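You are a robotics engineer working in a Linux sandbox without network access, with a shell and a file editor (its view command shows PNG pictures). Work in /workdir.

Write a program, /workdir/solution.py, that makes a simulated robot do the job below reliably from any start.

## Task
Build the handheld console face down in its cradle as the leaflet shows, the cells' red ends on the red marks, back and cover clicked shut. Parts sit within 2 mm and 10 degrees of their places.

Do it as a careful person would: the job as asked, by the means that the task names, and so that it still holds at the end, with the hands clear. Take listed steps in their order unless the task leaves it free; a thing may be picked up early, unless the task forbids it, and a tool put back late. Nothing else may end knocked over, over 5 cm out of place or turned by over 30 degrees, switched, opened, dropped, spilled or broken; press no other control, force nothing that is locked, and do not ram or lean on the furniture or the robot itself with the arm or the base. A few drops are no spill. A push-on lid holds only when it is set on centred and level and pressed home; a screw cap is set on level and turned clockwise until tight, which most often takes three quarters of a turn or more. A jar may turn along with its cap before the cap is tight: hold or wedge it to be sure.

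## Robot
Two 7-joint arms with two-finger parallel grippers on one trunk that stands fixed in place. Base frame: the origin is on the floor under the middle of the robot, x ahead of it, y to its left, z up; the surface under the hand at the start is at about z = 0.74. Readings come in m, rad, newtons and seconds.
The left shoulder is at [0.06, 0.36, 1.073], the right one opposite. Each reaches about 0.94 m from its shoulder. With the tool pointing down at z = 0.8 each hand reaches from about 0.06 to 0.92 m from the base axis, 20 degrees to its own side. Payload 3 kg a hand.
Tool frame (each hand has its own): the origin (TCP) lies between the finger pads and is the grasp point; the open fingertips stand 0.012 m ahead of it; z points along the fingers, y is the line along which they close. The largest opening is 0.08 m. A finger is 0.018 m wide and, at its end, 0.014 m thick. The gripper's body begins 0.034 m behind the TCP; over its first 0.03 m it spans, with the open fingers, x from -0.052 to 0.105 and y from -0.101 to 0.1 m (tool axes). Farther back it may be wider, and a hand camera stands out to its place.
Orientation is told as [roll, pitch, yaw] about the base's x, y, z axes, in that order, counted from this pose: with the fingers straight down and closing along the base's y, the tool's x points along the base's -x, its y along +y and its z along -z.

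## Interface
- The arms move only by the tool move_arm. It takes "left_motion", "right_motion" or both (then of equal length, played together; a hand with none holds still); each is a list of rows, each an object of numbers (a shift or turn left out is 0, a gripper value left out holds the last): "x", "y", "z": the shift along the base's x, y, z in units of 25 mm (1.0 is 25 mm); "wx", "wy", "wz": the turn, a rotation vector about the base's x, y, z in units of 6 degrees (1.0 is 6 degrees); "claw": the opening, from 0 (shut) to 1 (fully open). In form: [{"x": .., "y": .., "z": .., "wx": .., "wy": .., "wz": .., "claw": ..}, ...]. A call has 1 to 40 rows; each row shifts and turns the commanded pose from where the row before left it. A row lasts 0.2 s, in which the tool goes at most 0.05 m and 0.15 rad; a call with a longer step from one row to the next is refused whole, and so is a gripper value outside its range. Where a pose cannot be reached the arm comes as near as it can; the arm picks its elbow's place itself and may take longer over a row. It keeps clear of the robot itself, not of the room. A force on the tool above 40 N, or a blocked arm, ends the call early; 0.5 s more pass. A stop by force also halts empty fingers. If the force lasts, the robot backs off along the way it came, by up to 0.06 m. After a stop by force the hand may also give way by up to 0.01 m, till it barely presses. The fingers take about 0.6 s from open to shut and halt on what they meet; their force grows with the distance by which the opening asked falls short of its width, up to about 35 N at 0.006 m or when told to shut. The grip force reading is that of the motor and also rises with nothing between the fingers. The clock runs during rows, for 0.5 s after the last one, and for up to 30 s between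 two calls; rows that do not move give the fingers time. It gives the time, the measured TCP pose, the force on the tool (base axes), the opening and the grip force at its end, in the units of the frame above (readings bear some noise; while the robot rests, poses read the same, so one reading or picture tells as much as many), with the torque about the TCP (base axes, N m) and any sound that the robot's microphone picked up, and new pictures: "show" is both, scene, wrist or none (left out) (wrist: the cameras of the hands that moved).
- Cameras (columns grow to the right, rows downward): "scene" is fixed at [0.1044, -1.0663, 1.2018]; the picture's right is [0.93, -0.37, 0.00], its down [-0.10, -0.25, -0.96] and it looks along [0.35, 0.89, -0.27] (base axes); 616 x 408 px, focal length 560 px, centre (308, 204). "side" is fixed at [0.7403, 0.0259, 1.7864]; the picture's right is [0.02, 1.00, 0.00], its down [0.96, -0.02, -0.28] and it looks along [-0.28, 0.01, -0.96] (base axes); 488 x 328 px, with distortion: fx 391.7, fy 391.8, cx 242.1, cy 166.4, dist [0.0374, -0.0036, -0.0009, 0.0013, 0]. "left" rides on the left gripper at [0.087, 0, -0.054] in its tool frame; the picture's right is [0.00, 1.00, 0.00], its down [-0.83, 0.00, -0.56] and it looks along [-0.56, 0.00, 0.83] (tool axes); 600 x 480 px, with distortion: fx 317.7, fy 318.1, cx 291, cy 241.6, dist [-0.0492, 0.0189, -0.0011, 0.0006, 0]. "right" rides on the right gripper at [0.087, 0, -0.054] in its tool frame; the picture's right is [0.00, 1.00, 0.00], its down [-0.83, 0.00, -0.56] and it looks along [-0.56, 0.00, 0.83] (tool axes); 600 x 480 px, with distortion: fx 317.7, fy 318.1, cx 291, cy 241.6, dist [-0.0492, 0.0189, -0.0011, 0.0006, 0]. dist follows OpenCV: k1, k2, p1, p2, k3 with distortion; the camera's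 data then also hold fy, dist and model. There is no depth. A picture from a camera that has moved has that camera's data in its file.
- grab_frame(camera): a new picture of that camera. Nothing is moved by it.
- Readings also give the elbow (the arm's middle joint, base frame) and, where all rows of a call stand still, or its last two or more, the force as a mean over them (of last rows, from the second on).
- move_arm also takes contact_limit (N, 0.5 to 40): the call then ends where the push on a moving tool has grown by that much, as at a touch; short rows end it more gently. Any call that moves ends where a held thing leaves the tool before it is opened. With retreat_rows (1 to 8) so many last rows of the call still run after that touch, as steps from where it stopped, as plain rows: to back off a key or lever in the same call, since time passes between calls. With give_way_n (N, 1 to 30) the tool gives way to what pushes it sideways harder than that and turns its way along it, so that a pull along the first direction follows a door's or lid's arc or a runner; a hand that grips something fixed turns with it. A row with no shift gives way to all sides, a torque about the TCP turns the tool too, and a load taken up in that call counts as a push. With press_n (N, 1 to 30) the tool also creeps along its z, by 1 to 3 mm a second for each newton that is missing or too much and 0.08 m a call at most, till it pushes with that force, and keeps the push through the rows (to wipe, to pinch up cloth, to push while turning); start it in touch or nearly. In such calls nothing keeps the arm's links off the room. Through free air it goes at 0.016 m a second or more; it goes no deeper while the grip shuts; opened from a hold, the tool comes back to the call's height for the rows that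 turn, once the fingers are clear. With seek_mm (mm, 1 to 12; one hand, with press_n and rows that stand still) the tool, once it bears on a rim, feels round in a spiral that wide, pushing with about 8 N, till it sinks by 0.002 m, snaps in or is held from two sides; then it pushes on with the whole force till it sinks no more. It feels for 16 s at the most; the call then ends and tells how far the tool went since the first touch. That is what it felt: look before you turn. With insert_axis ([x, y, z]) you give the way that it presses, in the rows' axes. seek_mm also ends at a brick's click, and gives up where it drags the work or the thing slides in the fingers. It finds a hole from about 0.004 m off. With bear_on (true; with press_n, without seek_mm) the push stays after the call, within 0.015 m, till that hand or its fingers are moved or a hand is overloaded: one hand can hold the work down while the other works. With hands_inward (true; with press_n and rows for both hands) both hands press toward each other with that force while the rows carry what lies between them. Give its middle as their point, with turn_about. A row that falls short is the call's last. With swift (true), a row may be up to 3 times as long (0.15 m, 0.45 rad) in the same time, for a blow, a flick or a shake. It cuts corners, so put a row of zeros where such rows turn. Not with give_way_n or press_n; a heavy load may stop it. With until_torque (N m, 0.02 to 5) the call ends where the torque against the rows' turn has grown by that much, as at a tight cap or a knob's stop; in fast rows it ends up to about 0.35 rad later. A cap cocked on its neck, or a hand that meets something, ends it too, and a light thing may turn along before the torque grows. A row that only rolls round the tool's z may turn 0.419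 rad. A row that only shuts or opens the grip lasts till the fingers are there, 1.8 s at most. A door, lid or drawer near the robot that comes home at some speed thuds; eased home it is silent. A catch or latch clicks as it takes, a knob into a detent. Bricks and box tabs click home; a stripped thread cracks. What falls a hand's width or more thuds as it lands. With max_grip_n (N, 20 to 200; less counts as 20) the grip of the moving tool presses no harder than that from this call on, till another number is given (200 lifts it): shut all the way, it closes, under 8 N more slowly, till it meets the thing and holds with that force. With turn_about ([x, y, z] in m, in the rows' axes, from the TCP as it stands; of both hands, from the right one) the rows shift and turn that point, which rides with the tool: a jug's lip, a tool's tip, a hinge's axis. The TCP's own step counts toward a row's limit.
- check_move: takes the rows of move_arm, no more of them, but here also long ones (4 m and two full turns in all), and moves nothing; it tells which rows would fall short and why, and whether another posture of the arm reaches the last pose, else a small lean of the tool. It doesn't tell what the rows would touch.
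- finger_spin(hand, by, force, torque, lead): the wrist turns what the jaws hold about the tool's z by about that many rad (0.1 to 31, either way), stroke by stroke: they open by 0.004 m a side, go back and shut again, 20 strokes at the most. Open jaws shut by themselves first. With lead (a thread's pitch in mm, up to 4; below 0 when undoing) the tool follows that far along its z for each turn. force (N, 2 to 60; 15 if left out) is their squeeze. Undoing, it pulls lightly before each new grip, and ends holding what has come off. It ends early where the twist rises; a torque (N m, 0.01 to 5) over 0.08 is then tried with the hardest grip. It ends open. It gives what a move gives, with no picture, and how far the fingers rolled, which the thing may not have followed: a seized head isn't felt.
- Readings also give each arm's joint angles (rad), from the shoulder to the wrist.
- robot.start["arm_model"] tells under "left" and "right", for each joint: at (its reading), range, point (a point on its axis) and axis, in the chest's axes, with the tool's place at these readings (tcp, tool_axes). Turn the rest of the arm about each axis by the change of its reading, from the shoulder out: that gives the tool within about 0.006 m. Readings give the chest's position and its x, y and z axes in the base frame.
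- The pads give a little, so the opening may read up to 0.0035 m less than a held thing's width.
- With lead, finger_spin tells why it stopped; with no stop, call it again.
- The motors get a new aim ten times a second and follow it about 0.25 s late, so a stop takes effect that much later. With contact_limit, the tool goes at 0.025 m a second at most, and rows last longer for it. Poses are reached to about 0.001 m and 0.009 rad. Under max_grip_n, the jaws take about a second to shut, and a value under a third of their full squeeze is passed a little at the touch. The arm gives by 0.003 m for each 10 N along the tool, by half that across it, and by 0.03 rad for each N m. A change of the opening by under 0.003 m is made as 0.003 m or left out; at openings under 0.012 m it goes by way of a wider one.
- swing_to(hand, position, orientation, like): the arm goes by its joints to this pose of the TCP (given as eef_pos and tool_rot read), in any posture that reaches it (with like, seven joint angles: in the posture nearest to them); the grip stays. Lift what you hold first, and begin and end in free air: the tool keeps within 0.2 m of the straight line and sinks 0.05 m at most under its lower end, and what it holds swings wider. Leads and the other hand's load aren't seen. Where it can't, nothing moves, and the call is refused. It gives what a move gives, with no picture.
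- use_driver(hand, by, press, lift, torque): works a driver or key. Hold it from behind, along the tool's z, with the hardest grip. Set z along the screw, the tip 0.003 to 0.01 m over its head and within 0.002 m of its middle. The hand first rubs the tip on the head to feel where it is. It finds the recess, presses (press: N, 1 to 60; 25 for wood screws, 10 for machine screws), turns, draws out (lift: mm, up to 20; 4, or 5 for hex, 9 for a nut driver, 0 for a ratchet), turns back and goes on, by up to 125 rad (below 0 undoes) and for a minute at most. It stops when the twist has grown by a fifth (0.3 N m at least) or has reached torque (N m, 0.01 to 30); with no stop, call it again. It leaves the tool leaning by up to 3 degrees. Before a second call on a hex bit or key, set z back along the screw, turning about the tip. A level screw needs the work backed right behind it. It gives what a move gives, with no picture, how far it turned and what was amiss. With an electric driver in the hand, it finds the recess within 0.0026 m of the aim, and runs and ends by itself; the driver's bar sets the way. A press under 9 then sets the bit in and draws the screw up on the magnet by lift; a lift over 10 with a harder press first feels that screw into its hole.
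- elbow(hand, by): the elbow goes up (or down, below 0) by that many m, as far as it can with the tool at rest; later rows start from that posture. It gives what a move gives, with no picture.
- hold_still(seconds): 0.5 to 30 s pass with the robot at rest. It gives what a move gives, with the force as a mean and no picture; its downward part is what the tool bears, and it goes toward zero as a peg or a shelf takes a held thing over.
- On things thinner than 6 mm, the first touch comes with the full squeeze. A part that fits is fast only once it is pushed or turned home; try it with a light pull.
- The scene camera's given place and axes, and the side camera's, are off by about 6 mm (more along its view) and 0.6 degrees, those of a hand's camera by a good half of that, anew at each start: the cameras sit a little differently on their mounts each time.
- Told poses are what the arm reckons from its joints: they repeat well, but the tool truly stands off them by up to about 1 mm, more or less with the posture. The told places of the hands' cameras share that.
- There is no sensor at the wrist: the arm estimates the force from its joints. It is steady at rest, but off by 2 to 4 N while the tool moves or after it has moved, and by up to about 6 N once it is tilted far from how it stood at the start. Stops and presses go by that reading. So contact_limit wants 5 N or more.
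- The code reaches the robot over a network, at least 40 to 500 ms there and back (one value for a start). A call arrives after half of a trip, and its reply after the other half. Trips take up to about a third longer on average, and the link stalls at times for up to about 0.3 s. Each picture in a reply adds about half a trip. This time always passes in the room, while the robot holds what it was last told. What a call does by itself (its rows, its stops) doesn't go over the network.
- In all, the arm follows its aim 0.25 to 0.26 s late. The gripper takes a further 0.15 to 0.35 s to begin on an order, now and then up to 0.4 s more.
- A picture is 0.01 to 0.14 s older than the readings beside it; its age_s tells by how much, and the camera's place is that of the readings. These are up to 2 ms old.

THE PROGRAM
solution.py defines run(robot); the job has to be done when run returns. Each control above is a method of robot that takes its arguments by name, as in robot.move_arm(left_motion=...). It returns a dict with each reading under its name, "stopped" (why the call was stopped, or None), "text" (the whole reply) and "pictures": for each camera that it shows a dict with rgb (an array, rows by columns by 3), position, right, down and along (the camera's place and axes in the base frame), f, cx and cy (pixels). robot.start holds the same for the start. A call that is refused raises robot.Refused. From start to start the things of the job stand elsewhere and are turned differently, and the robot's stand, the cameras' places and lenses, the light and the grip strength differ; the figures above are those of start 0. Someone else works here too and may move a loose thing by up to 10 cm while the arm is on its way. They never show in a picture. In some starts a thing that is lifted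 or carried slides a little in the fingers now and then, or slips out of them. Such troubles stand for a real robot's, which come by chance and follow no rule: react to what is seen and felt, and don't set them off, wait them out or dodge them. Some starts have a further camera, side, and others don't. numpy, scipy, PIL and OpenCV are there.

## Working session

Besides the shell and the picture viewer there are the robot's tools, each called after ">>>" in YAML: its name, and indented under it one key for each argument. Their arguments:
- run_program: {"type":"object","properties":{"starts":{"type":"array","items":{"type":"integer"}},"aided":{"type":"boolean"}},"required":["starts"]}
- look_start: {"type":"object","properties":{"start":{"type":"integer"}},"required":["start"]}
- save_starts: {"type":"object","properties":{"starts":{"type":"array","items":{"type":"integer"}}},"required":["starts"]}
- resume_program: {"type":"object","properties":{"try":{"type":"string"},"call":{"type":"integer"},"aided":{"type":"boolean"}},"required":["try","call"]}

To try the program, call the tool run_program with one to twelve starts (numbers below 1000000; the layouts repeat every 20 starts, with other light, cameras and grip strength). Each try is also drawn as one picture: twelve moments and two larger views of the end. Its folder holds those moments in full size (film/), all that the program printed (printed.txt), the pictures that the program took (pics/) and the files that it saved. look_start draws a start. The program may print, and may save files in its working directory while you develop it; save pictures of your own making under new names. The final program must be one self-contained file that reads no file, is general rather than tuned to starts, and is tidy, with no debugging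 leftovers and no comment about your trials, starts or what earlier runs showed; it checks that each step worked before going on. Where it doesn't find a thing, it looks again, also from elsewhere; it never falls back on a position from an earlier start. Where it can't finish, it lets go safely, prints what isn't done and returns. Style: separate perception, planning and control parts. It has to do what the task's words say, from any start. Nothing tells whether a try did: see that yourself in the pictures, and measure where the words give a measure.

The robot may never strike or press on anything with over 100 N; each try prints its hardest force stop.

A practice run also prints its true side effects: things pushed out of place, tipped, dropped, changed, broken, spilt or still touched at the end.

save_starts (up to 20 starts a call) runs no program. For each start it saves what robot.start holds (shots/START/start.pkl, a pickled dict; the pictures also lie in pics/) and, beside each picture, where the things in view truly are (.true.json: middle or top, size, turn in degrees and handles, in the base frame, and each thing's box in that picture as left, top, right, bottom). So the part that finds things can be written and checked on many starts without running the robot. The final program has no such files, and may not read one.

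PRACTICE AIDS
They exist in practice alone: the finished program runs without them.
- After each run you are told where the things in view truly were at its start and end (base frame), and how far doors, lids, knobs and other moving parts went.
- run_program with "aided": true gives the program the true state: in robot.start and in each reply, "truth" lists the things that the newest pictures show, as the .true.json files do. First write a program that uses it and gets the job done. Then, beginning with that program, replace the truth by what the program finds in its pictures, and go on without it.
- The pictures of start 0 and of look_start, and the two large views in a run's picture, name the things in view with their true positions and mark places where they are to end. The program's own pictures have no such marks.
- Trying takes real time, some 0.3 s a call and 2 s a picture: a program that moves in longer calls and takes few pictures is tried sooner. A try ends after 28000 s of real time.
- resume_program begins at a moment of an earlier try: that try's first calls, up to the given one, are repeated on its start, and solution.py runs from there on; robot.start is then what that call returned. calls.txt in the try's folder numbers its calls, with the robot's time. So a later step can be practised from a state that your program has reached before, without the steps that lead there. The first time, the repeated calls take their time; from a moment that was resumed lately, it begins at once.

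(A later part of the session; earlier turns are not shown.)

```bash
cd /workdir; cat src/e_find.py
```

```text
from d_vision import *

# ======================================================================
# Perception: finding the shell and the loose parts.
# ======================================================================


def yellowness(view):
    return (view.smooth[..., 0] - view.smooth[..., 2]) / (view.smooth.sum(2) + 20)


def spot_shell(view, height, yaws=range(-30, 31, 2)):
    """The likeness and rough pose of what looks most like the front shell: a lone yellow frame round a window."""
    cell, low = 2.0, np.array([250.0, -400, height + 6])
    places = low + cell * np.stack(np.mgrid[0:350, 0:400, 0:1], -1)[:, :, 0]
    plan = np.float32(sample(yellowness(view), view.project(places)) > 0.13)
    offsets = cell * np.stack(np.mgrid[-55:56, -55:56, 0:1], -1)[:, :, 0]
    found = []
    for yaw in yaws:
        x, y, _ = np.moveaxis(carry(turn(EZ, -yaw), offsets), -1, 0)
        outside, window = np.maximum(abs(x) - 40, abs(y) - 80), (abs(x - 8) < 20) & (abs(y) < 29)
        zones = (((outside < 0) & ~window, 1), (window, -0.5), ((outside > 0) & (outside < 20), -1))
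        scores = cv2.filter2D(plan, -1, np.float32(sum(sign * zone / zone.sum() for zone, sign in zones)))
        best = np.unravel_index(scores.argmax(), scores.shape)
        found.append((scores[best], level(*places[best][:2], height, yaw)))
    return max(found, key=lambda f: f[0])


def mat_colour(view, shell):
    """The colour of the board's mat round the shell, as this camera sees it."""
    pixels = view.project(carry(shell, [(x, y, BOARD) for x in (-80, -65, 65, 80) for y in range(-100, 101, 5)]))
    return np.median(sample(view.smooth, pixels[view.shows(pixels)][None])[0], 0)


def line_up(view, shell, rough):
    """Moves the view's camera so that its picture of the shell falls on the shell's supposed pose."""
    seen = shell
    if rough:
        plain = copy(view)
        plain.smooth = np.repeat(50 + 200 * yellowness(view)[..., None], 3, 2)
        seen = spot_shell(view, shell[2, 3], [yaw_of(shell)])[1]
        seen = fit([plain], SHELL_OUTLINE, seen, stiffness((5, 5, 5, 0.2, 0.2, 2)), (12, 10, 8, 6, 4))[0]
    starts = [scan([view], FRONT_SHELL, shifted(seen, depth * unit(view.eye - seen[:3, 3])), view.pose[:3, :2].T, 3, 0.6)
              for depth in (-4, 0, 4)]
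    fits = [fit([view], FRONT_SHELL, pose, stiffness((2, 2, 2, 0.3, 0.3, 1)), (3, 3, 2, 2)) for pose, _ in starts]
    view.pose = shell @ inverse(max(fits, key=lambda f: f[1])[0]) @ view.pose


def shell_and_mount(views, shell, mount):
    """The shell's pose and the camera's mount from pictures all round the shell, and the worst picture's support."""
    for attempt in range(4):
        for view in views:
            line_up(view, shell, rough=attempt == 0)
        shell, mount = calibrate(views, FRONT_SHELL, shell, mount, (2, 4, 3, 2, 2, 2))
        worst = min(supports([view], FRONT_SHELL, [shell])[0] for view in views)
        if attempt and worst > 0.4:
            break
    return shell, mount, worst


def brush_of(view, shell, width):
    """A round brush that is so many mm wide at the height of the shell."""
    pixels = max(3, int(width * view.focal[0] / (view.eye[2] - shell[2, 3]) / 2) * 2 + 1)
    return cv2.getStructuringElement(cv2.MORPH_ELLIPSE, (pixels, pixels))


def thick(view, shell, mask, narrowest):
    """The mask without long stretches that are narrower than so many mm."""
    mask = cv2.morphologyEx(np.uint8(mask), cv2.MORPH_CLOSE, cv2.getStructuringElement(cv2.MORPH_CROSS, (3, 3)))
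    brush = brush_of(view, shell, narrowest)
    return mask & cv2.dilate(cv2.morphologyEx(mask, cv2.MORPH_OPEN, brush), brush)


def outlines_in(mask):
    return [outline[:, 0] for outline in cv2.findContours(mask, cv2.RETR_EXTERNAL, cv2.CHAIN_APPROX_SIMPLE)[0]]


Spot = namedtuple('Spot', 'doubt middle outline cut')


class Bench:
    """What is known of the bench: where the cradle stands, how the front shell lies in the play that this leaves it,
    the parts seated in the shell, and boxes round the loose things."""

    def __init__(self, cradle):
        self.cradle, self.shell, self.seated, self.boxes = cradle, cradle, [], []

    def placed(self, solids):
        return [solid.moved(self.cradle) for solid in solids]

    def solids_of(self, parts):
        return [solid for part in parts for solid in part.shape.placed(self.shell @ part.seat)]

    def console(self):
        return FRONT_SHELL.placed(self.shell) + self.solids_of(self.seated)

    def fixed(self):
        return self.placed(FIXTURES) + self.console()

    def blockers(self, place, radius):
        """The fixed things that may hide some of a part with this radius at this place."""
        return [solid for solid in self.placed([PROJECT_BOARD] + CRADLE) + self.console() if solid.distance(place) < radius + 25]

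    def uppermost(self):
        """The shape of the shell that shows from above, its pose on the front shell, and the parts that lie on it."""
        for count, part in enumerate(self.seated, 1):
            if part.name == 'back shell':
                return part.shape, part.seat, self.seated[count:]
        return FRONT_SHELL, np.eye(4), self.seated

    def follow_shell(self, views, blockers):
        """Takes the shell's pose from these pictures; tells whether they show it in its cradle."""
        shape, seat, parts = self.uppermost()
        blockers, run = self.solids_of(parts) + blockers, np.arange(-1.5, 1.6, 0.5)
        poses = [self.cradle @ level(x, y, 0, yaw) @ seat for yaw, x, y in product(np.arange(-2.7, 2.8, 0.3), run, run)]
        pose, support = fit(views, shape, poses[supports(views, shape, poses, blockers).argmax()],
                            stiffness((1, 1, 0.7, 0.1, 0.1, 0.4)), (3, 3, 2, 2, 2, 2), blockers)
        if support > 0.22:
            self.shell = pose @ inverse(seat)
        log('   shell', tw(self.cradle, pose @ inverse(seat)), '%.2f' % support)  #dev
        return support > 0.22

    def ground(self, point):
        """The height of the table or the board under a point, or roughly that of the console."""
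        x, y, _ = carry(inverse(self.cradle), point)
        on_board = PROJECT_BOARD.distance(np.array([x, y, BOARD])) < 1
        console = max([6] + [carry(part.seat, part.middle)[2] for part in self.seated])
        return self.cradle[2, 3] + (console if self.on_console(point) else BOARD if on_board else TABLE)

    def rested(self, part, pose):
        """The pose set down on the table or the board, if it is very nearly there."""
        points = carry(pose, part.skin)
        lowest = points[points[:, 2].argmin()]
        gap = lowest[2] - self.ground(carry(pose, part.middle))
        flat = flattened(part, pose)[1] < 1
        return shifted(pose, -gap * EZ) if flat and abs(gap) < 3.5 and not self.on_console(lowest) else pose

    def on_console(self, point):
        return (abs(carry(inverse(self.cradle), point)[:2]) < (40, 80)).all()

    def off_console(self, point):
        return box(40, 80, (TABLE, 60)).moved(self.cradle).distance(point)

    def off_board(self, point):
        return PROJECT_BOARD.distance(carry(inverse(self.cradle), point))

    def hidden(self, view, screens):
        """The pixels that show the fingers, the leaflet, what is beyond the table, or one of the screens."""
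        return view.covered(view.fingers + self.placed([LEAFLET, BEYOND_TABLE]) + screens, 1.5, self.cradle[2, 3] + TABLE)

    def console_screens(self):
        large = [solid for solid in self.solids_of(self.seated) if solid.half.max() > 17]
        return [box(40, 80, (BOARD, 14)).moved(self.shell)] + self.placed(CRADLE) + large

    def backdrop(self, view, part):
        """The pixels of the shells, and those in which the cradle or the console has the part's colours."""
        def covered(solids, margin):
            grow = cv2.dilate if margin > 0 else cv2.erode
            mask = view.covered(solids, 0, self.cradle[2, 3] + TABLE)
            return grow(np.uint8(mask), brush_of(view, self.shell, 2 * abs(margin))) > 0

        shape, seat, parts = self.uppermost()
        plastic = FRONT_SHELL.placed(self.shell) + shape.placed(self.shell @ seat)
        dark = [solid.moved(self.shell @ seat) for solid in shape.solids if solid.role != 'body']
        like = [other for other in parts if other.colours.keys() & part.colours]
        if 'yellow' in part.colours:
            shells, alike = np.False_, covered(plastic, 2.5) & ~covered(self.solids_of(parts), -3)
        else:
            unlike = dark * ('grey' not in part.colours) + self.solids_of(other for other in parts if other not in like)
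            shells = covered(plastic, -2) & ~covered(unlike, 2)
            alike = covered(dark * ('grey' in part.colours) + self.solids_of(like), 1.5)
        return shells, alike | covered(self.placed(CRADLE), 2) & ~shells

    def strange_edges(self, view):
        """The pixels on clear edges that the cradle and the console do not account for."""
        shape, seat, parts = self.uppermost()
        solids = [s.moved(self.shell @ seat) for s in shape.solids] + self.solids_of(parts) + self.placed(CRADLE)
        points = np.concatenate([s.skin(1) if s.is_round else s.edges(1)[0] for s in solids] + [LETTERING.moved(self.shell).skin(1)])
        pixels = view.project(points[~np.any([s.hides(points, view.eye, -0.8) for s in shape.placed(self.shell @ seat)], 0)])
        known = np.zeros(view.labels.shape, np.uint8)
        known[tuple(np.rint(pixels[view.shows(pixels)]).astype(int).T[::-1])] = 1
        return (np.linalg.norm(view.ridges, axis=2) > 0.5) & ~np.bool_(cv2.dilate(known, brush_of(view, self.shell, 4)))

    def patches(self, view, part, near_console):
        """Outlines round the pixels that show the part if anything does, and the pixels in which it would not show.

        On the shells it is whatever is not yellow; before things of its own colour, only its edges tell of it.
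        """
        blind = self.hidden(view, [] if near_console else self.console_screens())
        blind[[0, -1]] = blind[:, [0, -1]] = True
        shells, alike = self.backdrop(view, part) if near_console else (False, blind)
        coloured = np.where(shells, ~view.coloured(['yellow', 'tan', 'orange']), view.coloured(part.colours)) & ~blind
        telling = view.coloured([name for name, least in part.colours.items() if least and name != 'black']) & coloured
        mask = thick(view, self.cradle, coloured & ~alike, 4.5) | thick(view, self.cradle, telling & ~alike, 0)
        if not near_console:
            return outlines_in(mask), blind
        edges = np.uint8(self.strange_edges(view) & alike) & cv2.erode(np.uint8(coloured), np.ones((5, 5)))
        for outline in outlines_in(edges):
            if np.ptp(outline, axis=0).max() >= len(brush_of(view, self.shell, 5)):
                cv2.polylines(mask, [outline], True, 1)
        joined = coloured & (alike | shells) & np.bool_(cv2.dilate(mask, brush_of(view, self.shell, part.shape.radius)))
        groups = cv2.connectedComponents(mask | np.uint8(joined))[1] * mask
        return [cv2.convexHull(cv2.findNonZero(np.uint8(groups == k)))[:, 0] for k in np.unique(groups)[1:]], blind | alike

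    def footprint(self, view, outline, height):
        """The level pose and the sides of the rectangle round an outline, for a thing seen at this height."""
        z = self.ground(view.on_level(outline.mean(0), self.cradle[2, 3])[0]) + height
        (x, y), sides, yaw = cv2.minAreaRect(np.float32(view.on_level(outline, z)[:, :2]))
        return level(x, y, z, yaw), np.array(sides) + 0.01

    def spots(self, view, part, near_console=False):
        """The patches of the picture that could be the part, the least doubtful first."""
        outlines, blind = self.patches(view, part, near_console)
        near_blind = cv2.dilate(np.uint8(blind), np.ones((9, 9))) > 0
        ground = COLOURS if near_console else ['mat', 'table', 'tan', 'black']
        spots = []
        for outline in outlines:
            pose, sides = self.footprint(view, outline, 0.7 * part.size[2])
            ratios, cut = np.log(np.sort(sides) / np.sort(part.size)[1:]), near_blind[outline[:, 1], outline[:, 0]]
            if ratios.sum() > -1.8:
                patch = cv2.fillPoly(np.zeros(blind.shape, np.uint8), [outline], 1)
                inside, ring = view.labels[patch > 0], view.labels[cv2.dilate(patch, np.ones((9, 9))) > patch]
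                doubt = (abs(ratios) * np.where(ratios < 0, (0.6, 1.0), (0.5, 1.5))).sum() + 0.3 * cut.any()
                doubt += sum(0.5 * max(0, 1 - share(inside, [name]) / least) for name, least in part.colours.items() if least)
                doubt += ('white' not in part.colours) * share(inside, ['white']) + 0.8 * max(0, 0.7 - share(ring, ground))
                spots.append(Spot(doubt + self.off_board(pose[:3, 3]) / 300, pose[:3, 3], outline, cut))
        return sorted(spots, key=lambda spot: spot.doubt)

    def spot_at(self, view, part, place, near_console):
        """The spot that shows the part at about this place, or None."""
        def miss(spot):
            return np.linalg.norm(view.on_level(view.project(spot.middle), place[2]) - place)

        return min((spot for spot in self.spots(view, part, near_console) if miss(spot) < 12 + part.shape.radius / 2),
                   key=miss, default=None)

    def note(self, view, screens=()):
        """Renews the boxes round the compact things that a picture from above shows; the screens get none."""
        def plainly_shown(solid):
            corners = solid.skin(1000)
            return view.shows(view.project(corners)).all() and not any(f.hides(corners, view.eye).any() for f in view.fingers)

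        self.boxes = [solid for solid in self.boxes if not plainly_shown(solid)
                      and all(solid.distance(screen.pose[:3, 3]) > 0 for screen in screens)]
        mask = ~(view.coloured(['mat', 'table']) | self.hidden(view, self.console_screens() + list(screens)))
        for outline in outlines_in(thick(view, self.cradle, mask, 7.5)):
            pose, sides = self.footprint(view, outline, 6)
            compact = cv2.contourArea(outline) > 0.45 * np.prod(cv2.minAreaRect(outline)[1])
            on_table = carry(inverse(self.cradle), pose[:3, 3])[0] > -230 and self.off_board(pose[:3, 3]) < 150
            if compact and on_table and sides.max() < 260:
                self.boxes.append(box(*sides / 2, (-6, np.clip(0.6 * sides.min(), 12, 28) - 6)).moved(pose))


Planes = namedtuple('Planes', 'normals offsets cut')


def tangent_planes(view, spot):
    """Planes through the camera that touch a spot from all sides. Where it is cut, the part may reach beyond them."""
    rays = view.rays(spot.outline) @ view.pose[:3, :3]
    angles = np.arange(24) * np.pi / 12
    across = np.c_[np.cos(angles), np.sin(angles)]
    reaches = across @ (rays[:, :2] / rays[:, 2:]).T + 0.3 / view.focal[0]
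    normals = unit(np.c_[across, -reaches.max(1)]) @ view.pose[:3, :3].T
    return normals, normals @ view.eye, spot.cut[reaches.argmax(1)]


def misses_of(planes, reaches):
    """How far a part that reaches so far along their normals falls short of the planes, and how much that counts."""
    misses = planes.offsets - reaches
    return misses, np.where(planes.cut & (misses < 0), 0.2, 1.0)


def misfit_of(part, misses, weights):
    return (weights * np.log(1 + (misses / (0.04 * part.shape.radius + 0.4)) ** 2)).mean(-1)


def poses_within(part, planes, middle):
    """Unlike poses in which the part touches the planes from inside, the best first."""
    hull, radius, normals = part.shape.hull - part.middle, part.shape.radius, planes.normals
    axes = np.concatenate([turns(24)[:, :3, :3], Rotation.random(250, random_state=0).as_matrix()])
    middles = np.tile(middle, (len(axes), 1))
    for scale in (0.4, 0.3, 0.2, 0.15, 0.1, 0.07, 0.05, 0.04, 0.04, 0.04):
        arms = hull[(normals @ axes @ hull.T).argmax(2)] @ axes.transpose(0, 2, 1)
        misses, weights = misses_of(planes, ((arms + middles[:, None]) * normals).sum(2))
        rows = np.concatenate([0 * arms + normals, np.cross(arms, normals) / radius], 2)
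        weighed = rows.transpose(0, 2, 1) * (weights / (1 + (misses / (scale * radius + 0.4)) ** 2))[:, None]
        change = np.linalg.solve(weighed @ rows + 0.1 * np.eye(6), weighed @ misses[..., None])[..., 0]
        middles, axes = middles + change[:, :3], Rotation.from_rotvec(change[:, 3:] / radius).as_matrix() @ axes
    misfits = misfit_of(part, misses, weights)
    found, left = [], np.argsort(misfits)[:np.sum(misfits < misfits.min() + 0.8)]
    while len(left) and len(found) < 16:
        found.append(frame(middles[left[0]], axes[left[0]]) @ frame(-part.middle))
        likeness = np.einsum('nij,wij->nw', axes[left], axes[left[0]] @ part.ways[:, :3, :3]).max(1)
        left = left[likeness < 1 + 2 * np.cos(np.radians(20))]
    return found


def evidence(views, shape, pose, blockers):
    """The length of the shape's edges that the pictures bear out, less a share of all of it, per mm of its radius."""
    total = 0.0
    for view in views:
        points, tangents = view.edges_of(shape, pose, blockers)
        if len(points):
            points, tangents = carry(pose, points), tangents @ pose[:3, :3].T
            lengths = np.linalg.norm(np.cross(tangents, unit(points - view.eye)), axis=1) * shape.step
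            total += lengths @ (view.support(points[None], tangents[None])[0] - 0.25)
    return total / shape.radius / len(views)


def spun(views, part, pose, reach, blockers=()):
    """The pose turned about its z to where the pictures bear it out best."""
    poses = [pose @ turn(EZ, angle) for angle in np.arange(-reach, reach + 0.1, 2.5)]
    return max(poses, key=lambda p: evidence(views, part.shape, p, blockers))


def marks_shown(views, part, pose):
    """The share of the part's coloured marks that show where this pose would have them."""
    shown = []
    for view, (colour, place) in product(views, part.marks):
        pixel = view.project(carry(pose, place))
        if view.shows(pixel):
            shown.append(view.labels[round(pixel[1]), round(pixel[0])] == COLOURS.index(colour))
    return np.mean(shown) if shown else 0.0


def colours_shown(view, part, pose):
    """The share of the part at this pose that shows in its colours. Within the console, all greys count alike."""
    pixels = view.project(carry(pose, part.middle + 0.9 * (part.shape.skin - part.middle)))
    labels = view.labels[tuple(np.rint(pixels[view.shows(pixels)]).astype(int).T[::-1])]
    return share(labels, list(part.colours) + ['black', 'white', 'mat'] * ('grey' in part.colours))


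def flattened(part, pose):
    """The pose turned so that the part lies flat on the side that is most nearly down, and by what angle."""
    axis = max(np.r_[pose[:3, :3].T, -pose[:3, :3].T], key=lambda a: a[2])
    turned = nudged(pose @ frame(part.middle), np.r_[0, 0, 0, np.cross(axis, EZ) / np.sinc(np.arccos(min(1, axis[2])) / np.pi)])
    return turned @ frame(-part.middle), np.degrees(np.arccos(min(1, axis[2])))


def twins_of(part, pose):
    """The other lies in which the part fills about the same box as at this pose."""
    lies = [pose]
    for axes in Rotation.create_group('O').as_matrix():
        twin = pose @ frame(part.middle, axes) @ frame(-part.middle)
        if np.allclose(abs(axes) @ part.size, part.size, rtol=0.15) and all(part.angle_between(twin, lie) > 45 for lie in lies):
            lies.append(twin)
    return lies[1:]


Sighting = namedtuple('Sighting', 'worth support pose')


def locate(views, spots, part, middle, blockers, expected=None):
    """The sightings of the part that fit its spots and edges in the views, the best first. Some views may lack a spot."""
    planes = Planes(*map(np.concatenate, zip(*(tangent_planes(view, spot) for view, spot in zip(views, spots) if spot))))
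    random = np.random.default_rng(0)

    def tried(pose, lean):
        pose, support = fit(views, part.shape, pose, stiffness((2, 2, 2, lean, lean, 6)), (5, 4, 3, 2, 2, 2), blockers)
        pose = part.upright(pose)
        misfit = misfit_of(part, *misses_of(planes, (carry(pose, part.shape.hull) @ planes.normals.T).max(0)))
        likely = 0.5 * (lean < 1) + part.steadiness * (tilt_of(pose) < 45) + 2 * marks_shown(views, part, pose)
        return Sighting(evidence(views, part.shape, pose, blockers) - misfit + likely, support, pose)

    def tries(pose):
        flat, angle = flattened(part, part.upright(pose))
        return [tried(pose, 6)] + ([tried(flat, 0.001)] if angle < 15 else [])

    def ranked(sightings):
        return sorted(sightings, key=lambda sighting: -sighting.worth)

    guesses = poses_within(part, planes, middle)
    guesses += [level(*carry(pose, part.middle)[:2], middle[2] - 0.7 * part.size[2], yaw_of(pose)) for pose in guesses[:2]]
    if not all(spots):
        sight = unit(views[0].eye - middle)
        guesses = [scan(views, part.shape, pose, [sight], 12, 0.7, blockers)[0] for pose in guesses] + guesses
    if expected is not None:
        flat = flattened(part, expected)[0]
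        guesses.append(shifted(flat, carry(guesses[0], part.middle) - carry(flat, part.middle)))
    found = ranked(sum(map(tries, guesses), []))
    for count in range(40):
        if count >= 6 and found[0].support > 0.48:
            break
        jolt = random.normal(0, np.r_[1.2, 1.2, 1.2, 3.5 / np.sqrt(part.size @ part.size - part.size ** 2)])
        chosen = found[random.integers(min(len(found), 1 + count % 4 * 2))].pose
        found = ranked(found + tries(chosen @ nudged(frame(part.middle), jolt) @ frame(-part.middle)))
    base = frame(part.shape.solids[0].pose[:3, 3])
    overturned = spun(views, part, found[0].pose @ base @ turn(EX, 180) @ inverse(base), 45, blockers)
    found = ranked(sum(map(tries, twins_of(part, found[0].pose) + [overturned]), found))
    return ranked(found + tries(spun(views, part, found[0].pose, 45, blockers)))


def pose_near(views, part, seat, blockers):
    """The pose at or a little over its seat at which the pictures bear the part out best, and its support."""
    belief = stiffness((1.5, 1.5, 3, 8, 8, 3))
    fits = [fit(views, part.shape, shifted(seat, height * EZ), belief, (4, 4, 3, 2, 2, 2), blockers) for height in (0, 2, 4, 6.5)]
    return max(fits, key=lambda f: evidence(views, part.shape, f[0], blockers))


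def pose_beside(views, part, pose, blockers):
    """The pose within a small level shift of this one that the pictures bear out best, and its support."""
    pose = scan(views, part.shape, pose, [EX, EY], 3, 0.5, blockers)[0]
    return fit(views, part.shape, pose, stiffness((1.5, 1.5, 0.03, 0.03, 0.03, 1)), (4, 3, 2, 2, 2, 2), blockers)


def in_hand(view, part, hold, held, directions, reach, spread):
    """The held part's pose in the hand and its support, sought along these axes of the tool round the supposed pose."""
    shape, axes = part.shape, view.hand[:3, :3]
    if hold.soft:
        shape = shape.squeezed(held[1, :3], view.opening / hold.width)
    pose = scan([view], shape, view.hand @ held, np.array(directions) @ axes.T, reach, 0.4)[0]
    pose, support = fit([view], shape, pose, stiffness(spread, axes), (3, 3, 2, 2, 2, 2))
    return inverse(view.hand) @ pose, support


def as_gripped(view, part, hold, held):
    """Closing fingers draw a part in a little, but don't move it across their pads."""
    return in_hand(view, part, hold, held, [EZ], 4, (0.1, 0.3, 1, 0.7, 0.7, 0.7))


def as_carried(view, part, hold, held):
    """One picture shows well how a part has moved across the line of sight."""
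    across = unit(np.cross(EY, carry(held, part.middle) - LENS[:3, 3]))
    return in_hand(view, part, hold, held, [across], 8, (0.5, 0.5, 0.5, 2, 2, 2))


def shift_of(part, a, b):
    """How far the part's outline moves, on average, from one pose to another."""
    return np.linalg.norm(carry(a, part.shape.hull) - carry(b, part.shape.hull), axis=1).mean()
```

```bash
cd /workdir; cat src/d_vision.py src/dev_kit.py; cat tools/w8.py; cat exp/drop.py; cat tools/mk.sh
```

```text
from c_hand import *

# ======================================================================
# Perception: fitting a shape's edges to pictures.
# ======================================================================

FAINT = 0.06


def sample(image, pixels, method=cv2.INTER_LINEAR):
    """The image's values at an array of pixel places, rows by columns by 2."""
    return cv2.remap(image, np.float32(pixels), None, method)


# The rays on which materials lie in log(R/G), log(B/G), with the board's mat as the origin.
PALETTE = dict(mat=[(-0.05, 0), (0.01, 0)], table=[(-0.25, -0.1), (-0.5, -0.14), (-2.5, -0.19)],
               grey=[(0.13, -0.06), (0.2, -0.13)], teal=[(-0.65, -0.07), (-2.5, -0.05)],
               blue=[(-0.02, 0.3), (-0.2, 0.5), (-1, 0.8)], purple=[(0.36, 0.25), (0.9, 1.1)],
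               red=[(0.6, -0.1), (2.5, -0.35)], yellow=[(0.37, -0.68), (0.55, -2.5)], tan=[(0.33, -0.3), (0.44, -0.52)],
               orange=[(0.56, -0.45), (0.8, -1.4)], green=[(-0.08, -0.27), (-1.3, -0.9)])
COLOURS = list(PALETTE) + ['black', 'white']


@lru_cache(maxsize=None)
def palette_chart():
    """The nearest material for each chroma, in steps of 0.01 from -2.5."""
    chart = np.zeros((len(PALETTE), 501, 501), np.uint8)
    for layer, ray in zip(chart, PALETTE.values()):
        cv2.polylines(layer, [np.int32(np.rint(np.array(ray) * 100 + 250))], False, 1)
    return np.argmin([cv2.distanceTransform(1 - layer, cv2.DIST_L2, 5) for layer in chart], 0).astype(np.uint8)


def share(labels, colours):
    return np.isin(labels, [COLOURS.index(name) for name in colours]).mean()


class View:
    """A picture from a hand's camera, with the hand as it stood."""

    def __init__(self, picture, hand, opening, mount, mat_colour):
        self.rgb, self.mat_colour = np.asarray(picture['rgb']), mat_colour
        self.smooth = cv2.GaussianBlur(self.rgb.astype(np.float32), (0, 0), 0.7)
        self.hand, self.opening, self.pose = hand, opening, hand @ mount
        self.focal = np.array([picture['f'], picture.get('fy', picture['f'])])
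        self.centre = np.array([picture['cx'], picture['cy']])
        self.distortion = np.array(picture.get('dist', np.zeros(5)), float)

    @property
    def eye(self):
        return self.pose[:3, 3]

    @property
    def fingers(self):
        return [s.moved(self.hand) for s in fingertips(self.opening) + shanks(self.opening)]

    def project(self, points):
        p = (points - self.eye) @ self.pose[:3, :3]
        flat = np.clip(p[..., :2] / np.maximum(p[..., 2:], 1.0), -2, 2)
        x, y = flat[..., 0], flat[..., 1]
        k1, k2, p1, p2, k3 = self.distortion
        r = x * x + y * y
        bent = [x * k + 2 * p1 * x * y + p2 * (r + 2 * x * x), y * k + 2 * p2 * x * y + p1 * (r + 2 * y * y)]
        return np.stack(bent, -1) * self.focal + self.centre

    def rays(self, pixels):
        flat = (np.atleast_2d(pixels) - self.centre) / self.focal
        flat = cv2.undistortPoints(flat[:, None], np.eye(3), self.distortion)[:, 0]
        return unit(np.c_[flat, np.ones(len(flat))] @ self.pose[:3, :3].T)

    def on_level(self, pixels, z):
        rays = self.rays(pixels)
        return self.eye + rays * ((z - self.eye[2]) / np.minimum(rays[:, 2:], -0.05))

    def shows(self, pixels, margin=3):
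        return ((pixels > margin) & (pixels < np.array(self.rgb.shape[1::-1]) - 1 - margin)).all(-1)

    def edges_of(self, shape, pose, blockers=()):
        """The shape's edge points and tangents (its own axes) that nothing hides from this camera."""
        points, tangents = shape.seen_edges(carry(inverse(pose), self.eye))
        placed = carry(pose, points)
        seen = self.shows(self.project(placed))
        for solid, margin in [(s, 0.3) for s in self.fingers] + [(s, -0.05) for s in blockers]:
            seen &= ~solid.hides(placed, self.eye, margin)
        return points[seen], tangents[seen]

    @cached_property
    def ray_grid(self):
        """The rays of every third pixel."""
        rows, columns = np.mgrid[1:self.rgb.shape[0]:3, 1:self.rgb.shape[1]:3]
        return self.rays(np.c_[columns.ravel(), rows.ravel()]).reshape(*rows.shape, 3)

    def covered(self, solids, margin, floor):
        """The pixels on which these solids, grown by the margin, lie in front of a floor at this height."""
        ends = self.eye + self.ray_grid * ((floor - self.eye[2]) / np.minimum(self.ray_grid[..., 2:], -0.05))
        mask = np.zeros(ends.shape[:2], bool)
        for solid in solids:
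            mask |= solid.hides(ends, self.eye, margin)
        return cv2.resize(np.float32(mask), self.rgb.shape[1::-1]) > 0.5

    @cached_property
    def labels(self):
        """Each pixel's place in COLOURS. Black and white are told by the light on the bench round about."""
        image = (cv2.GaussianBlur(self.smooth, (0, 0), 0.7) + 2) / self.mat_colour
        a, b = (np.clip(np.rint(np.log(image[..., k] / image[..., 1]) * 100 + 250), 0, 500).astype(int) for k in (0, 2))
        labels = palette_chart()[b, a]
        mat, table, grey = (labels == COLOURS.index(name) for name in ('mat', 'table', 'grey'))
        light, bench = image[..., 1] / np.where(table, 0.7, 1).astype(np.float32), np.float32(mat | table)
        shade = light / (cv2.blur(light * bench, (75, 75)) + 0.01) * (cv2.blur(bench, (75, 75)) + 0.01)
        labels[(mat | table) & (shade < 0.5) | grey & (shade < 0.72)] = COLOURS.index('black')
        labels[grey & (shade > 1.02)] = COLOURS.index('white')
        return labels

    def coloured(self, colours):
        return np.isin(self.labels, [COLOURS.index(name) for name in colours])

    @cached_property
    def ridges(self):
        """The picture's edges as ridges of one height and width, each with its direction as a doubled angle."""
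        image = cv2.GaussianBlur(self.smooth, (0, 0), 0.5)
        scale = 1 / (image.mean(2, keepdims=True) + 25)
        gy, gx = (np.gradient(image, axis=k) * scale for k in (0, 1))
        doubled = np.stack([(gx * gx - gy * gy).sum(2), (2 * gx * gy).sum(2)], -1)
        power, angle = np.linalg.norm(doubled, axis=2), np.arctan2(doubled[..., 1], doubled[..., 0]) / 2
        across, places = np.stack([np.cos(angle), np.sin(angle)], -1), np.indices(power.shape)[::-1].transpose(1, 2, 0)
        crest = (power >= sample(power, places + across)) & (power > sample(power, places - across))
        return 2.2 * cv2.GaussianBlur(doubled * (crest / (power + FAINT ** 2))[..., None].astype(np.float32), (0, 0), 0.9)

    def support(self, points, tangents):
        """How well an edge in the picture bears out each edge point (poses by points), from about 0 to 1."""
        pixels = self.project(points)
        x, y = np.moveaxis(unit(self.project(points + 0.1 * tangents) - pixels + 1e-12), -1, 0)
        return (sample(self.ridges, pixels) * np.stack([y * y - x * x, -2 * x * y], -1)).sum(-1)

    def find_edges(self, points, tangents, reach):
        """Looks across each edge point for the picture's edge, up to reach pixels away.

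        Gives its offset in pixels, its weight, and the pixels by which the point crosses the edge per mm.
        """
        pixels = self.project(points)
        along = unit(self.project(points + 0.1 * tangents) - pixels + 1e-12)
        across = np.c_[-along[:, 1], along[:, 0]]
        steps = np.arange(-reach - 1, reach + 1.01, 0.5)
        line = pixels[:, None] + steps[:, None] * across[:, None]
        profile = np.mean([sample(self.smooth, line + k * along[:, None], cv2.INTER_CUBIC) for k in (-1, 0, 1)], 0)
        slope = np.linalg.norm(profile[:, 2:] - profile[:, :-2], axis=2) / (profile.mean((1, 2))[:, None] + 25)
        before, here, after, steps = slope[:, :-2], slope[:, 1:-1], slope[:, 2:], steps[2:-2]
        score = ((here >= before) & (here > after)) * np.sqrt(abs(here)) * np.exp(-0.5 * (steps / (0.6 * reach)) ** 2)
        best = np.arange(len(points)), score.argmax(1)
        before, here, after = before[best], here[best], after[best]
        offset = steps[best[1]] + 0.25 * np.clip((before - after) / np.minimum(before - 2 * here + after, -1e-6), -1, 1)
        found = (score[best] > 0) & self.shows(pixels, reach + 2)
        weight = found * here ** 2 / (here ** 2 + FAINT ** 2) / (1 + (offset / (0.3 * reach)) ** 2) ** 2
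        gradient = np.stack([((self.project(points + 0.05 * e) - pixels) * across).sum(1) / 0.05 for e in np.eye(3)], 1)
        return offset, weight, gradient


def stiffness(spread, axes=np.eye(3)):
    """The weight of a belief in a pose, from its spread in mm and degrees along the given axes."""
    both = np.kron(np.eye(2), axes)
    return both @ np.diag((np.array(spread, float) * np.repeat([1, np.pi / 180], 3)) ** -2) @ both.T


def supports(views, shape, poses, blockers=()):
    """How well the pictures' edges bear out each of some poses that lie close together."""
    poses = np.array(poses)
    found = [np.zeros((len(poses), 1))]
    for view in views:
        points, tangents = view.edges_of(shape, poses[len(poses) // 2], blockers)
        if len(points):
            axes = poses[:, :3, :3].transpose(0, 2, 1)
            found.append(view.support(points @ axes + poses[:, None, :3, 3], tangents @ axes))
    return np.concatenate(found, 1).mean(1)


def scan(views, shape, pose, directions, reach, step, blockers=()):
    """The best of the poses that are shifted from this one along the directions, and its support."""
    run = np.arange(-int(reach / step), int(reach / step) + 1) * step
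    poses = [shifted(pose, np.dot(amounts, directions)) for amounts in product(run, repeat=len(directions))]
    scores = supports(views, shape, poses, blockers)
    return poses[scores.argmax()], scores.max()


def fit(views, shape, pose, belief, reaches=(4, 3, 2, 2), blockers=(), believed=None):
    """The pose near the given one at which the shape's edges lie on the pictures', and its support."""
    believed = pose if believed is None else believed
    for turn_number, reach in enumerate(reaches):
        if turn_number % 2 == 0:
            edges = [(view, *view.edges_of(shape, pose, blockers)) for view in views]
        normal, pull = belief.copy(), belief @ twist_between(pose, believed)
        for view, points, tangents in edges:
            if len(points):
                points = carry(pose, points)
                offset, weight, gradient = view.find_edges(points, tangents @ pose[:3, :3].T, reach)
                rows = np.c_[gradient, np.cross(points - pose[:3, 3], gradient)]
                normal += rows.T @ (rows * weight[:, None])
                pull += rows.T @ (weight * offset)
        pose = nudged(pose, np.linalg.solve(normal, pull))
    return pose, supports(views, shape, [pose], blockers)[0]


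def calibrate(views, shape, pose, mount, reaches, height_spread=30.0):
    """Fits the level shape's pose and the camera's mount together; each view may be off a little by itself."""
    slop = np.array([twist_between(view.hand @ mount, view.pose) for view in views])
    for reach in reaches:
        normal = np.zeros((12 + slop.size,) * 2)
        pull = np.zeros(len(normal))
        normal[:6, :6] = stiffness((30, 30, height_spread, 0.002, 0.002, 30))
        normal[6:12, 6:12] = stiffness((5, 5, 5, 1, 1, 1))
        normal[12:, 12:] = np.kron(np.eye(len(views)), stiffness((0.15, 0.15, 0.15, 0.02, 0.02, 0.02)))
        pull[12:] = -normal[12:, 12:] @ slop.ravel()
        for i, view in enumerate(views):
            view.pose = nudged(view.hand @ mount, slop[i])
            points, tangents = view.edges_of(shape, pose)
            points = carry(pose, points)
            offset, weight, gradient = view.find_edges(points, tangents @ pose[:3, :3].T, reach)
            by_camera = -np.c_[gradient, np.cross(points - view.eye, gradient)]
            rows = np.zeros((len(points), len(normal)))
            rows[:, :6] = np.c_[gradient, np.cross(points - pose[:3, 3], gradient)]
            rows[:, 6:12] = by_camera @ np.kron(np.eye(2), view.hand[:3, :3])
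            rows[:, 12 + 6 * i:18 + 6 * i] = by_camera
            normal += 0.3 * rows.T @ (rows * weight[:, None])
            pull += 0.3 * rows.T @ (weight * offset)
        change = np.linalg.solve(normal, pull)
        pose, mount, slop = nudged(pose, change[:6]), nudged(mount, change[6:12]), slop + change[12:].reshape(-1, 6)
    for view in views:
        view.pose = view.hand @ mount
    return pose, mount
from i_job import *
import pickle
np.set_printoptions(precision=2,suppress=True,linewidth=170)
def tw(a,b): return (twist_between(a,b)*[1,1,1,57.3,57.3,57.3]).round(2)
def said(r): return [l for l in r['text'].split('\n') if not any(l.startswith(p) for p in('left','right','chest','t:'))]
def rep(arm,tag,origin=np.zeros(3)):
    print(tag,'t',arm.reply['t'],(arm.pose[:3,3]-origin).round(2),'F',arm.force.round(1),'w %.2f'%arm.opening,arm.reply[arm.side+'_gripper_force'],arm.reply['stopped'] or '',said(arm.reply) or '')
def truth(robot,name): return [t for t in robot.start['truth'] if t['name']==name]
def draw(view,items,P=None,half=None,size=400,gamma=0.65,blockers=()):
    if P is None: k=size/600; M=np.array([[k,0,0],[0,k,0.]]); sh=(size,int(size*.8))
    else:
        P=np.array(P,float); uv=view.project(P); d=(P-view.eye)@view.pose[:3,2]; k=size/(2*half*view.focal[0]/d); M=np.array([[k,0,size/2-k*uv[0]],[0,k,size/2-k*uv[1]]]); sh=(size,size)
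    im=cv2.warpAffine(view.rgb[:,:,::-1].copy(),M,sh,flags=cv2.INTER_CUBIC); im=np.clip(255*(im/230.)**gamma,0,255).astype(np.uint8)
    for shape,pose in items:
        p,t=view.edges_of(shape,pose,blockers); q=view.project(carry(pose,p))@M[:,:2].T+M[:,2]
        for u in q: cv2.circle(im,tuple(int(round(a*8)) for a in u),5,(255,0,255),-1,cv2.LINE_AA,3)
    return im
def label(im,text):
    cv2.putText(im,str(text),(3,14),0,0.45,(255,255,255),3); cv2.putText(im,str(text),(3,14),0,0.45,(0,0,200),1); return im
def grid(ims,cols,name):
    h=max(i.shape[0] for i in ims); w=max(i.shape[1] for i in ims)
    M=np.zeros(((len(ims)+cols-1)//cols*h,cols*w,3),np.uint8)
    for k,i in enumerate(ims): M[k//cols*h:k//cols*h+i.shape[0],k%cols*w:k%cols*w+i.shape[1]]=i
    cv2.imwrite(name if '.' in name else '/workdir/view/'+name+'.png',M)
def pack(v): return dict(rgb=v.rgb,hand=v.hand,opening=v.opening,f=v.focal[0],fy=v.focal[1],cx=v.centre[0],cy=v.centre[1],dist=v.distortion)
def unpack(d,mount=LENS,mat=None): return View(d,d['hand'],d['opening'],mount,mat)

TINT=dict(mat=(200,170,140),table=(90,130,0),grey=(128,128,128),teal=(255,255,0),blue=(255,0,0),purple=(200,0,160),red=(0,0,255),yellow=(0,220,240),tan=(110,160,200),orange=(0,120,255),green=(0,255,0),black=(0,0,0),white=(255,255,255))
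def tinted(v):
    import copy; w=copy.copy(v); w.rgb=np.array([TINT[c][::-1] for c in COLOURS],np.uint8)[v.labels]; return w


DEV=dict(log=[],keep=[],calls=0,truth=[],t=0,start=None)
def log(*a):
    s='%6.1f '%DEV['t']+' '.join(str(x.round(2) if isinstance(x,np.ndarray) else x) for x in a); DEV['log'].append(s)
    open('log.txt','a').write(s+'\n')
def heard(arm,reply):
    DEV['t']=reply['t']; DEV['arm']=arm
    if 'truth' in reply: DEV['truth']=reply['truth']
    extra=[l for l in said(reply) if l.strip() and not l.startswith(('truth','pictures','stops so far'))] if 'text' in reply and reply is not arm.robot.start else []
    open('joints.txt','a').write('%.1f %s %s %s\n'%(reply['t'],arm.side,' '.join(map(str,arm.joints)),' '.join('%.0f'%x for x in (*arm.pose[:3,3],swing(arm.side,arm.pose),tilt_of(arm.pose@DOWN)))))
    if extra: log('     >>',' | '.join(extra)[:260])
def keep(tag,views=(),**k):
    DEV['keep'].append(dict(k,tag=tag,t=DEV['t'],views=[dict(pack(v),rgb=cv2.imencode('.png',v.rgb)[1],mount=inverse(v.hand)@v.pose,mat=v.mat_colour) for v in views],truth=DEV['truth'],bench=DEV.get('bench') and (DEV['bench'].shell,[p.name for p in DEV['bench'].seated],[(b.pose,b.half) for b in DEV['bench'].boxes],DEV['bench'].cradle)))
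TRUE_NAME=dict(blue='round key',red='round key',cross='cross key',left='shoulder key',right='shoulder key',start='start key strip',loudspeaker='loudspeaker',screen='screen module',teal='rubber pad',purple='rubber pad',circuit='circuit board',back='back shell',near='penlight cell',far='penlight cell',cover='cell cover')
def off_truth(part,pose):
    c=carry(pose,part.middle); T=[t for t in DEV['truth'] if t['name']==TRUE_NAME[part.name.split()[0]]]
    if not T: return ''
    t=min(T,key=lambda t:np.linalg.norm(1000*np.array(t['centre'])-c))
    return 'TRUE %s tilt %s'%((1000*np.array(t['centre'])-c).round(1),t.get('tilt'))
def dump(): pickle.dump(DEV['keep'],open('keep.pkl','wb'))
# offline turn-over test with a toppling model: w8.py [parts]
from lib import *
def com(part):
    lo,hi=part.shape.hull.min(0),part.shape.hull.max(0); P=np.random.default_rng(0).uniform(lo,hi,(40000,3)); m=part.shape.contains(P)
    if part.name=='cover': m&=~((abs(P[:,0])<19.5)&(abs(P[:,1])<29.5)&(P[:,2]<16))
    return P[m].mean(0)
def topple(part,pose,c):
    H=part.skin; H=H[ConvexHull(H).vertices]-c; R=pose[:3,:3].copy()
    for k in range(900):
        Q=H@R.T; v=Q[Q[:,2].argmin()]*(1,1,0)
        if np.linalg.norm(v)>1e-6: R=Rotation.from_rotvec(np.cross(EZ,-unit(v))*np.radians(0.5 if k<600 else 0.05)).as_matrix()@R
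    return frame((0,0,0),R)
B=Bench(level(640,0,760))
for part in kit():
    if len(sys.argv)>1 and not any(p in part.name for p in sys.argv[1].split(',')): continue
    if part.name in('red key','right shoulder key','far cell','near cell','purple pad'): continue
    c=com(part); lies=[]
    for R in Rotation.random(25,random_state=1).as_matrix():
        p=topple(part,frame((0,0,0),R),c)
        if tilt_of(p)>3 and all(min(np.linalg.norm((p@w)[2,:3]-q[2,:3]) for w in part.ways)>0.2 for q in lies): lies.append(p)
    for p in lies:
        pose=set_on(part,p,np.array([530,150,754.])); pose=shifted(pose,-0.4*EZ); s='%s: %.0f'%(part.name,tilt_of(pose)); t=time.time()
        for k in range(5):
            P=Planner(B,part,pose,'left',[],2.5,[]); tr=next(P.restagings(np.array([530,60,754.])),None)
            if tr is None: s+=' NONE'; break
            goal=B.shell@tr.goal; s+=' [w%.0f %.0f>%.0f bite+%.1f d%.1f] %.0f'%(tr.hold.width,tilt_of(pose@tr.grasp@DOWN),tilt_of(goal@tr.grasp@DOWN),0,tr.drop,tilt_of(goal))
            pose=shifted(set_on(part,topple(part,goal,c),np.array([530,150,754.])),-0.4*EZ); s+='->%.0f'%tilt_of(pose)
            if tilt_of(pose)<3: break
        print(s,'%.0fs'%(time.time()-t),flush=True)
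# dev only: lets parts fall once, over the console or somewhere on their way
real_carry=Fitter.carry_along
def carry_along(self,hold,route,step):
    arm,part=self.crew.arm,self.part; k=len(self.bench.seated)
    if 'rng' not in DEV:
        DEV['rng']=np.random.default_rng(int(arm.robot.start['pictures']['left']['rgb'].sum())+SEED); DEV['k0']=K0 if RESUME else int(DEV['rng'].choice(FIRSTS))
    rng=DEV['rng']
    if step==25 and k>=DEV['k0'] and not getattr(self,'dropped',0) and self.bench.on_console(route[-1][:3,3]) and part.name not in SKIP:
        self.dropped=1; seat=self.bench.shell@part.seat; r=part.shape.radius
        way=arm.path(route,10); over=[i for i,p in enumerate(way) if self.bench.off_console(carry(p@DEV['held'],part.middle))<r+10]
        n=int(rng.choice(over)) if rng.random()<OVER else int(rng.integers(len(way)))
        arm.move(*way[:n+1],step=25)
        arm.grip(min(80,arm.opening+10))
        arm.reply=dict(arm.reply,stopped='the held thing left the tool'); log('  DROP',carry(inverse(self.bench.shell)@arm.pose@DEV['held'],(0,0,0)).round(0))
        raise Setback('dropped')
    return real_carry(self,hold,route,step)
Fitter.carry_along=carry_along
real_put=Fitter.put
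def put(self,transfer,held,first): DEV['held']=held; return real_put(self,transfer,held,first)
Fitter.put=put
real_persist=Crew.persist
Crew.persist=lambda self,step,tries,goal: real_persist(self,step,min(tries,13),goal)
SEED=0; K0=0; FIRSTS=(0,0,2,3,3,4,5,6); SKIP=('near cell','far cell'); OVER=0.8
#!/bin/bash
# mk.sh [run_dir k [upto [exp]]]: dev build, whole or resumed at part k
cd /workdir
if [ -n "$1" ]; then
 d=$(ls -d runs/$1* | tail -1); echo "RESUME='/workdir/$d/state$2.pkl'; UPTO=${3:-15}" > exp/cfg.py
 python3 - <<P
import pickle
t=pickle.load(open('$d/state$2.pkl','rb'))['t']
print('$d',[l.strip() for l in open('$d/calls.txt') if abs(float(l.split()[1])-t)<0.15])
P
else echo "RESUME=None; UPTO=15" > exp/cfg.py; fi
python3 tools/build.py exp/cfg.py exp/j1.py $4
```

```bash
cd /workdir; ls runs | tail -30; cat tools/lib.py; cat tools/w4.py; Q=1 python3 tools/lg.py 027_start48 5 | cut -c1-190 | head -40; Q=1 python3 tools/lg.py 027_start59 0 | cut -c1-190 | head -30
```

```text
024_start34
024_start35
024_start36
024_start37
024_start38
024_start39
024_start40
024_start46
025_start41
025_start42
025_start43
025_start44
025_start45
025_start47
026_start48
026_start49
026_start50
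026_start51
026_start52
026_start53
026_start54
026_start55
027_start41
027_start48
027_start50
027_start51
027_start56
027_start57
027_start58
027_start59
import sys,glob,pickle,time
sys.path.insert(0,'/workdir/src')
from dev_kit import *
ST=[6,18,21,22,23,27,28,29,31,32,33,34,35,37]
KINDS=('round key','cross key','shoulder key','start key strip','loudspeaker','screen module','rubber pad','circuit board','back shell','penlight cell','cell cover')
def load(s):
    D=pickle.load(open(sorted(glob.glob(f'/workdir/runs/*_start{s}/data.pkl'))[-1],'rb'))
    D['close']=[c for c in D['close'] if c['thing']['name'] in KINDS]
    return D
KIND={'blue key':'round key','red key':'round key','cross key':'cross key','left shoulder key':'shoulder key','start key strip':'start key strip','loudspeaker':'loudspeaker','screen':'screen module','teal pad':'rubber pad','purple pad':'rubber pad','circuit board':'circuit board','back shell':'back shell','near cell':'penlight cell','cover':'cell cover'}
KIT={p.name:p for p in kit()}
def cal(): return pickle.load(open('/workdir/data/cal.pkl','rb'))
def spots_of(v,part,S,_=None): return Bench(S).spots(v,part)
def screens(S): return None
# re-locates the kept sightings: w4.py RUN part t0:t1 [near]
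from kv import *
def relocate(k,near=None,show=None):
    part=KIT[k['part']]; V=views(k); B=bench_of(k); place=k['place']; near=k.get('near',False) if near is None else near
    top=[s for s in B.spots(V[0],part,near) if apart(s.middle,place)<15+part.shape.radius/2]
    if top: place=min(top,key=lambda s:apart(s.middle,place)).middle
    S=[B.spot_at(v,part,place,near) for v in V]
    g=locate(V,S,part,place,B.blockers(place,part.shape.radius),k.get('expected'))[0] if sum(map(bool,S))>0 else None
    if show is not None:
        for v,s in zip(V,S):
            w=copy(v); w.rgb=v.rgb.copy()
            if s:
                cv2.polylines(w.rgb,[s.outline],True,(0,255,0),1)
                for p in s.outline[s.cut]: w.rgb[p[1],p[0]]=(255,0,0)
            show.append(label(draw(w,[(part.shape,g.pose)] if g else [],place,part.shape.radius*1.15+14,330),'%s %.0f d%.2f'%(k['part'],k['t'],s.doubt if s else -1)))
    return g,S
if __name__=='__main__':
    ims=[]; rng=[float(x) for x in sys.argv[3].split(':')]
    for k in kept(sys.argv[1]):
        if k['tag'] in('seen','lost') and any(p in k['part'] for p in sys.argv[2].split(',')) and rng[0]<=k['t']<=rng[1]:
            t=time.time(); g,S=relocate(k,True if len(sys.argv)>4 else None,ims); DEV['truth']=k['truth']; part=KIT[k['part']]
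            print(k['tag'],k['part'],round(k['t']),[round(s.doubt,2) if s else None for s in S],g and ('sup %.2f worth %.2f tilt %.0f'%(g.support,g.worth,tilt_of(g.pose)),round(shift_of(part,min((g.pose@w for w in part.ways),key=lambda p:shift_of(part,p,k['pose'])),k['pose']),1) if 'pose' in k else '',off_truth(part,g.pose)),'%.1fs'%(time.time()-t))
    if ims: grid(ims[:16],4,'kv')
== 027_start48
991.1 START KEY: seen(-152,-368,-17 t75 s0.51 w1.6) [SETBACK no grasp was found] seen(-153,-368,-17 t74 s0.53 w1.5) [SETBACK no grasp was found] seen(-152,-368,-17 t75 s0.55 w1.8) [SETBACK n
== 027_start59
133.1 BLUE KEY: SEATR 0>0 d3.7 [DROP [-40. -34.  32.]] [SETBACK dropped] seen(-46,-70,-2 t76 s0.44 w1.1) [SETBACK no grasp was found] seen(-47,-70,-2 t75 s0.42 w1.4) [SETBACK no grasp was fo
```

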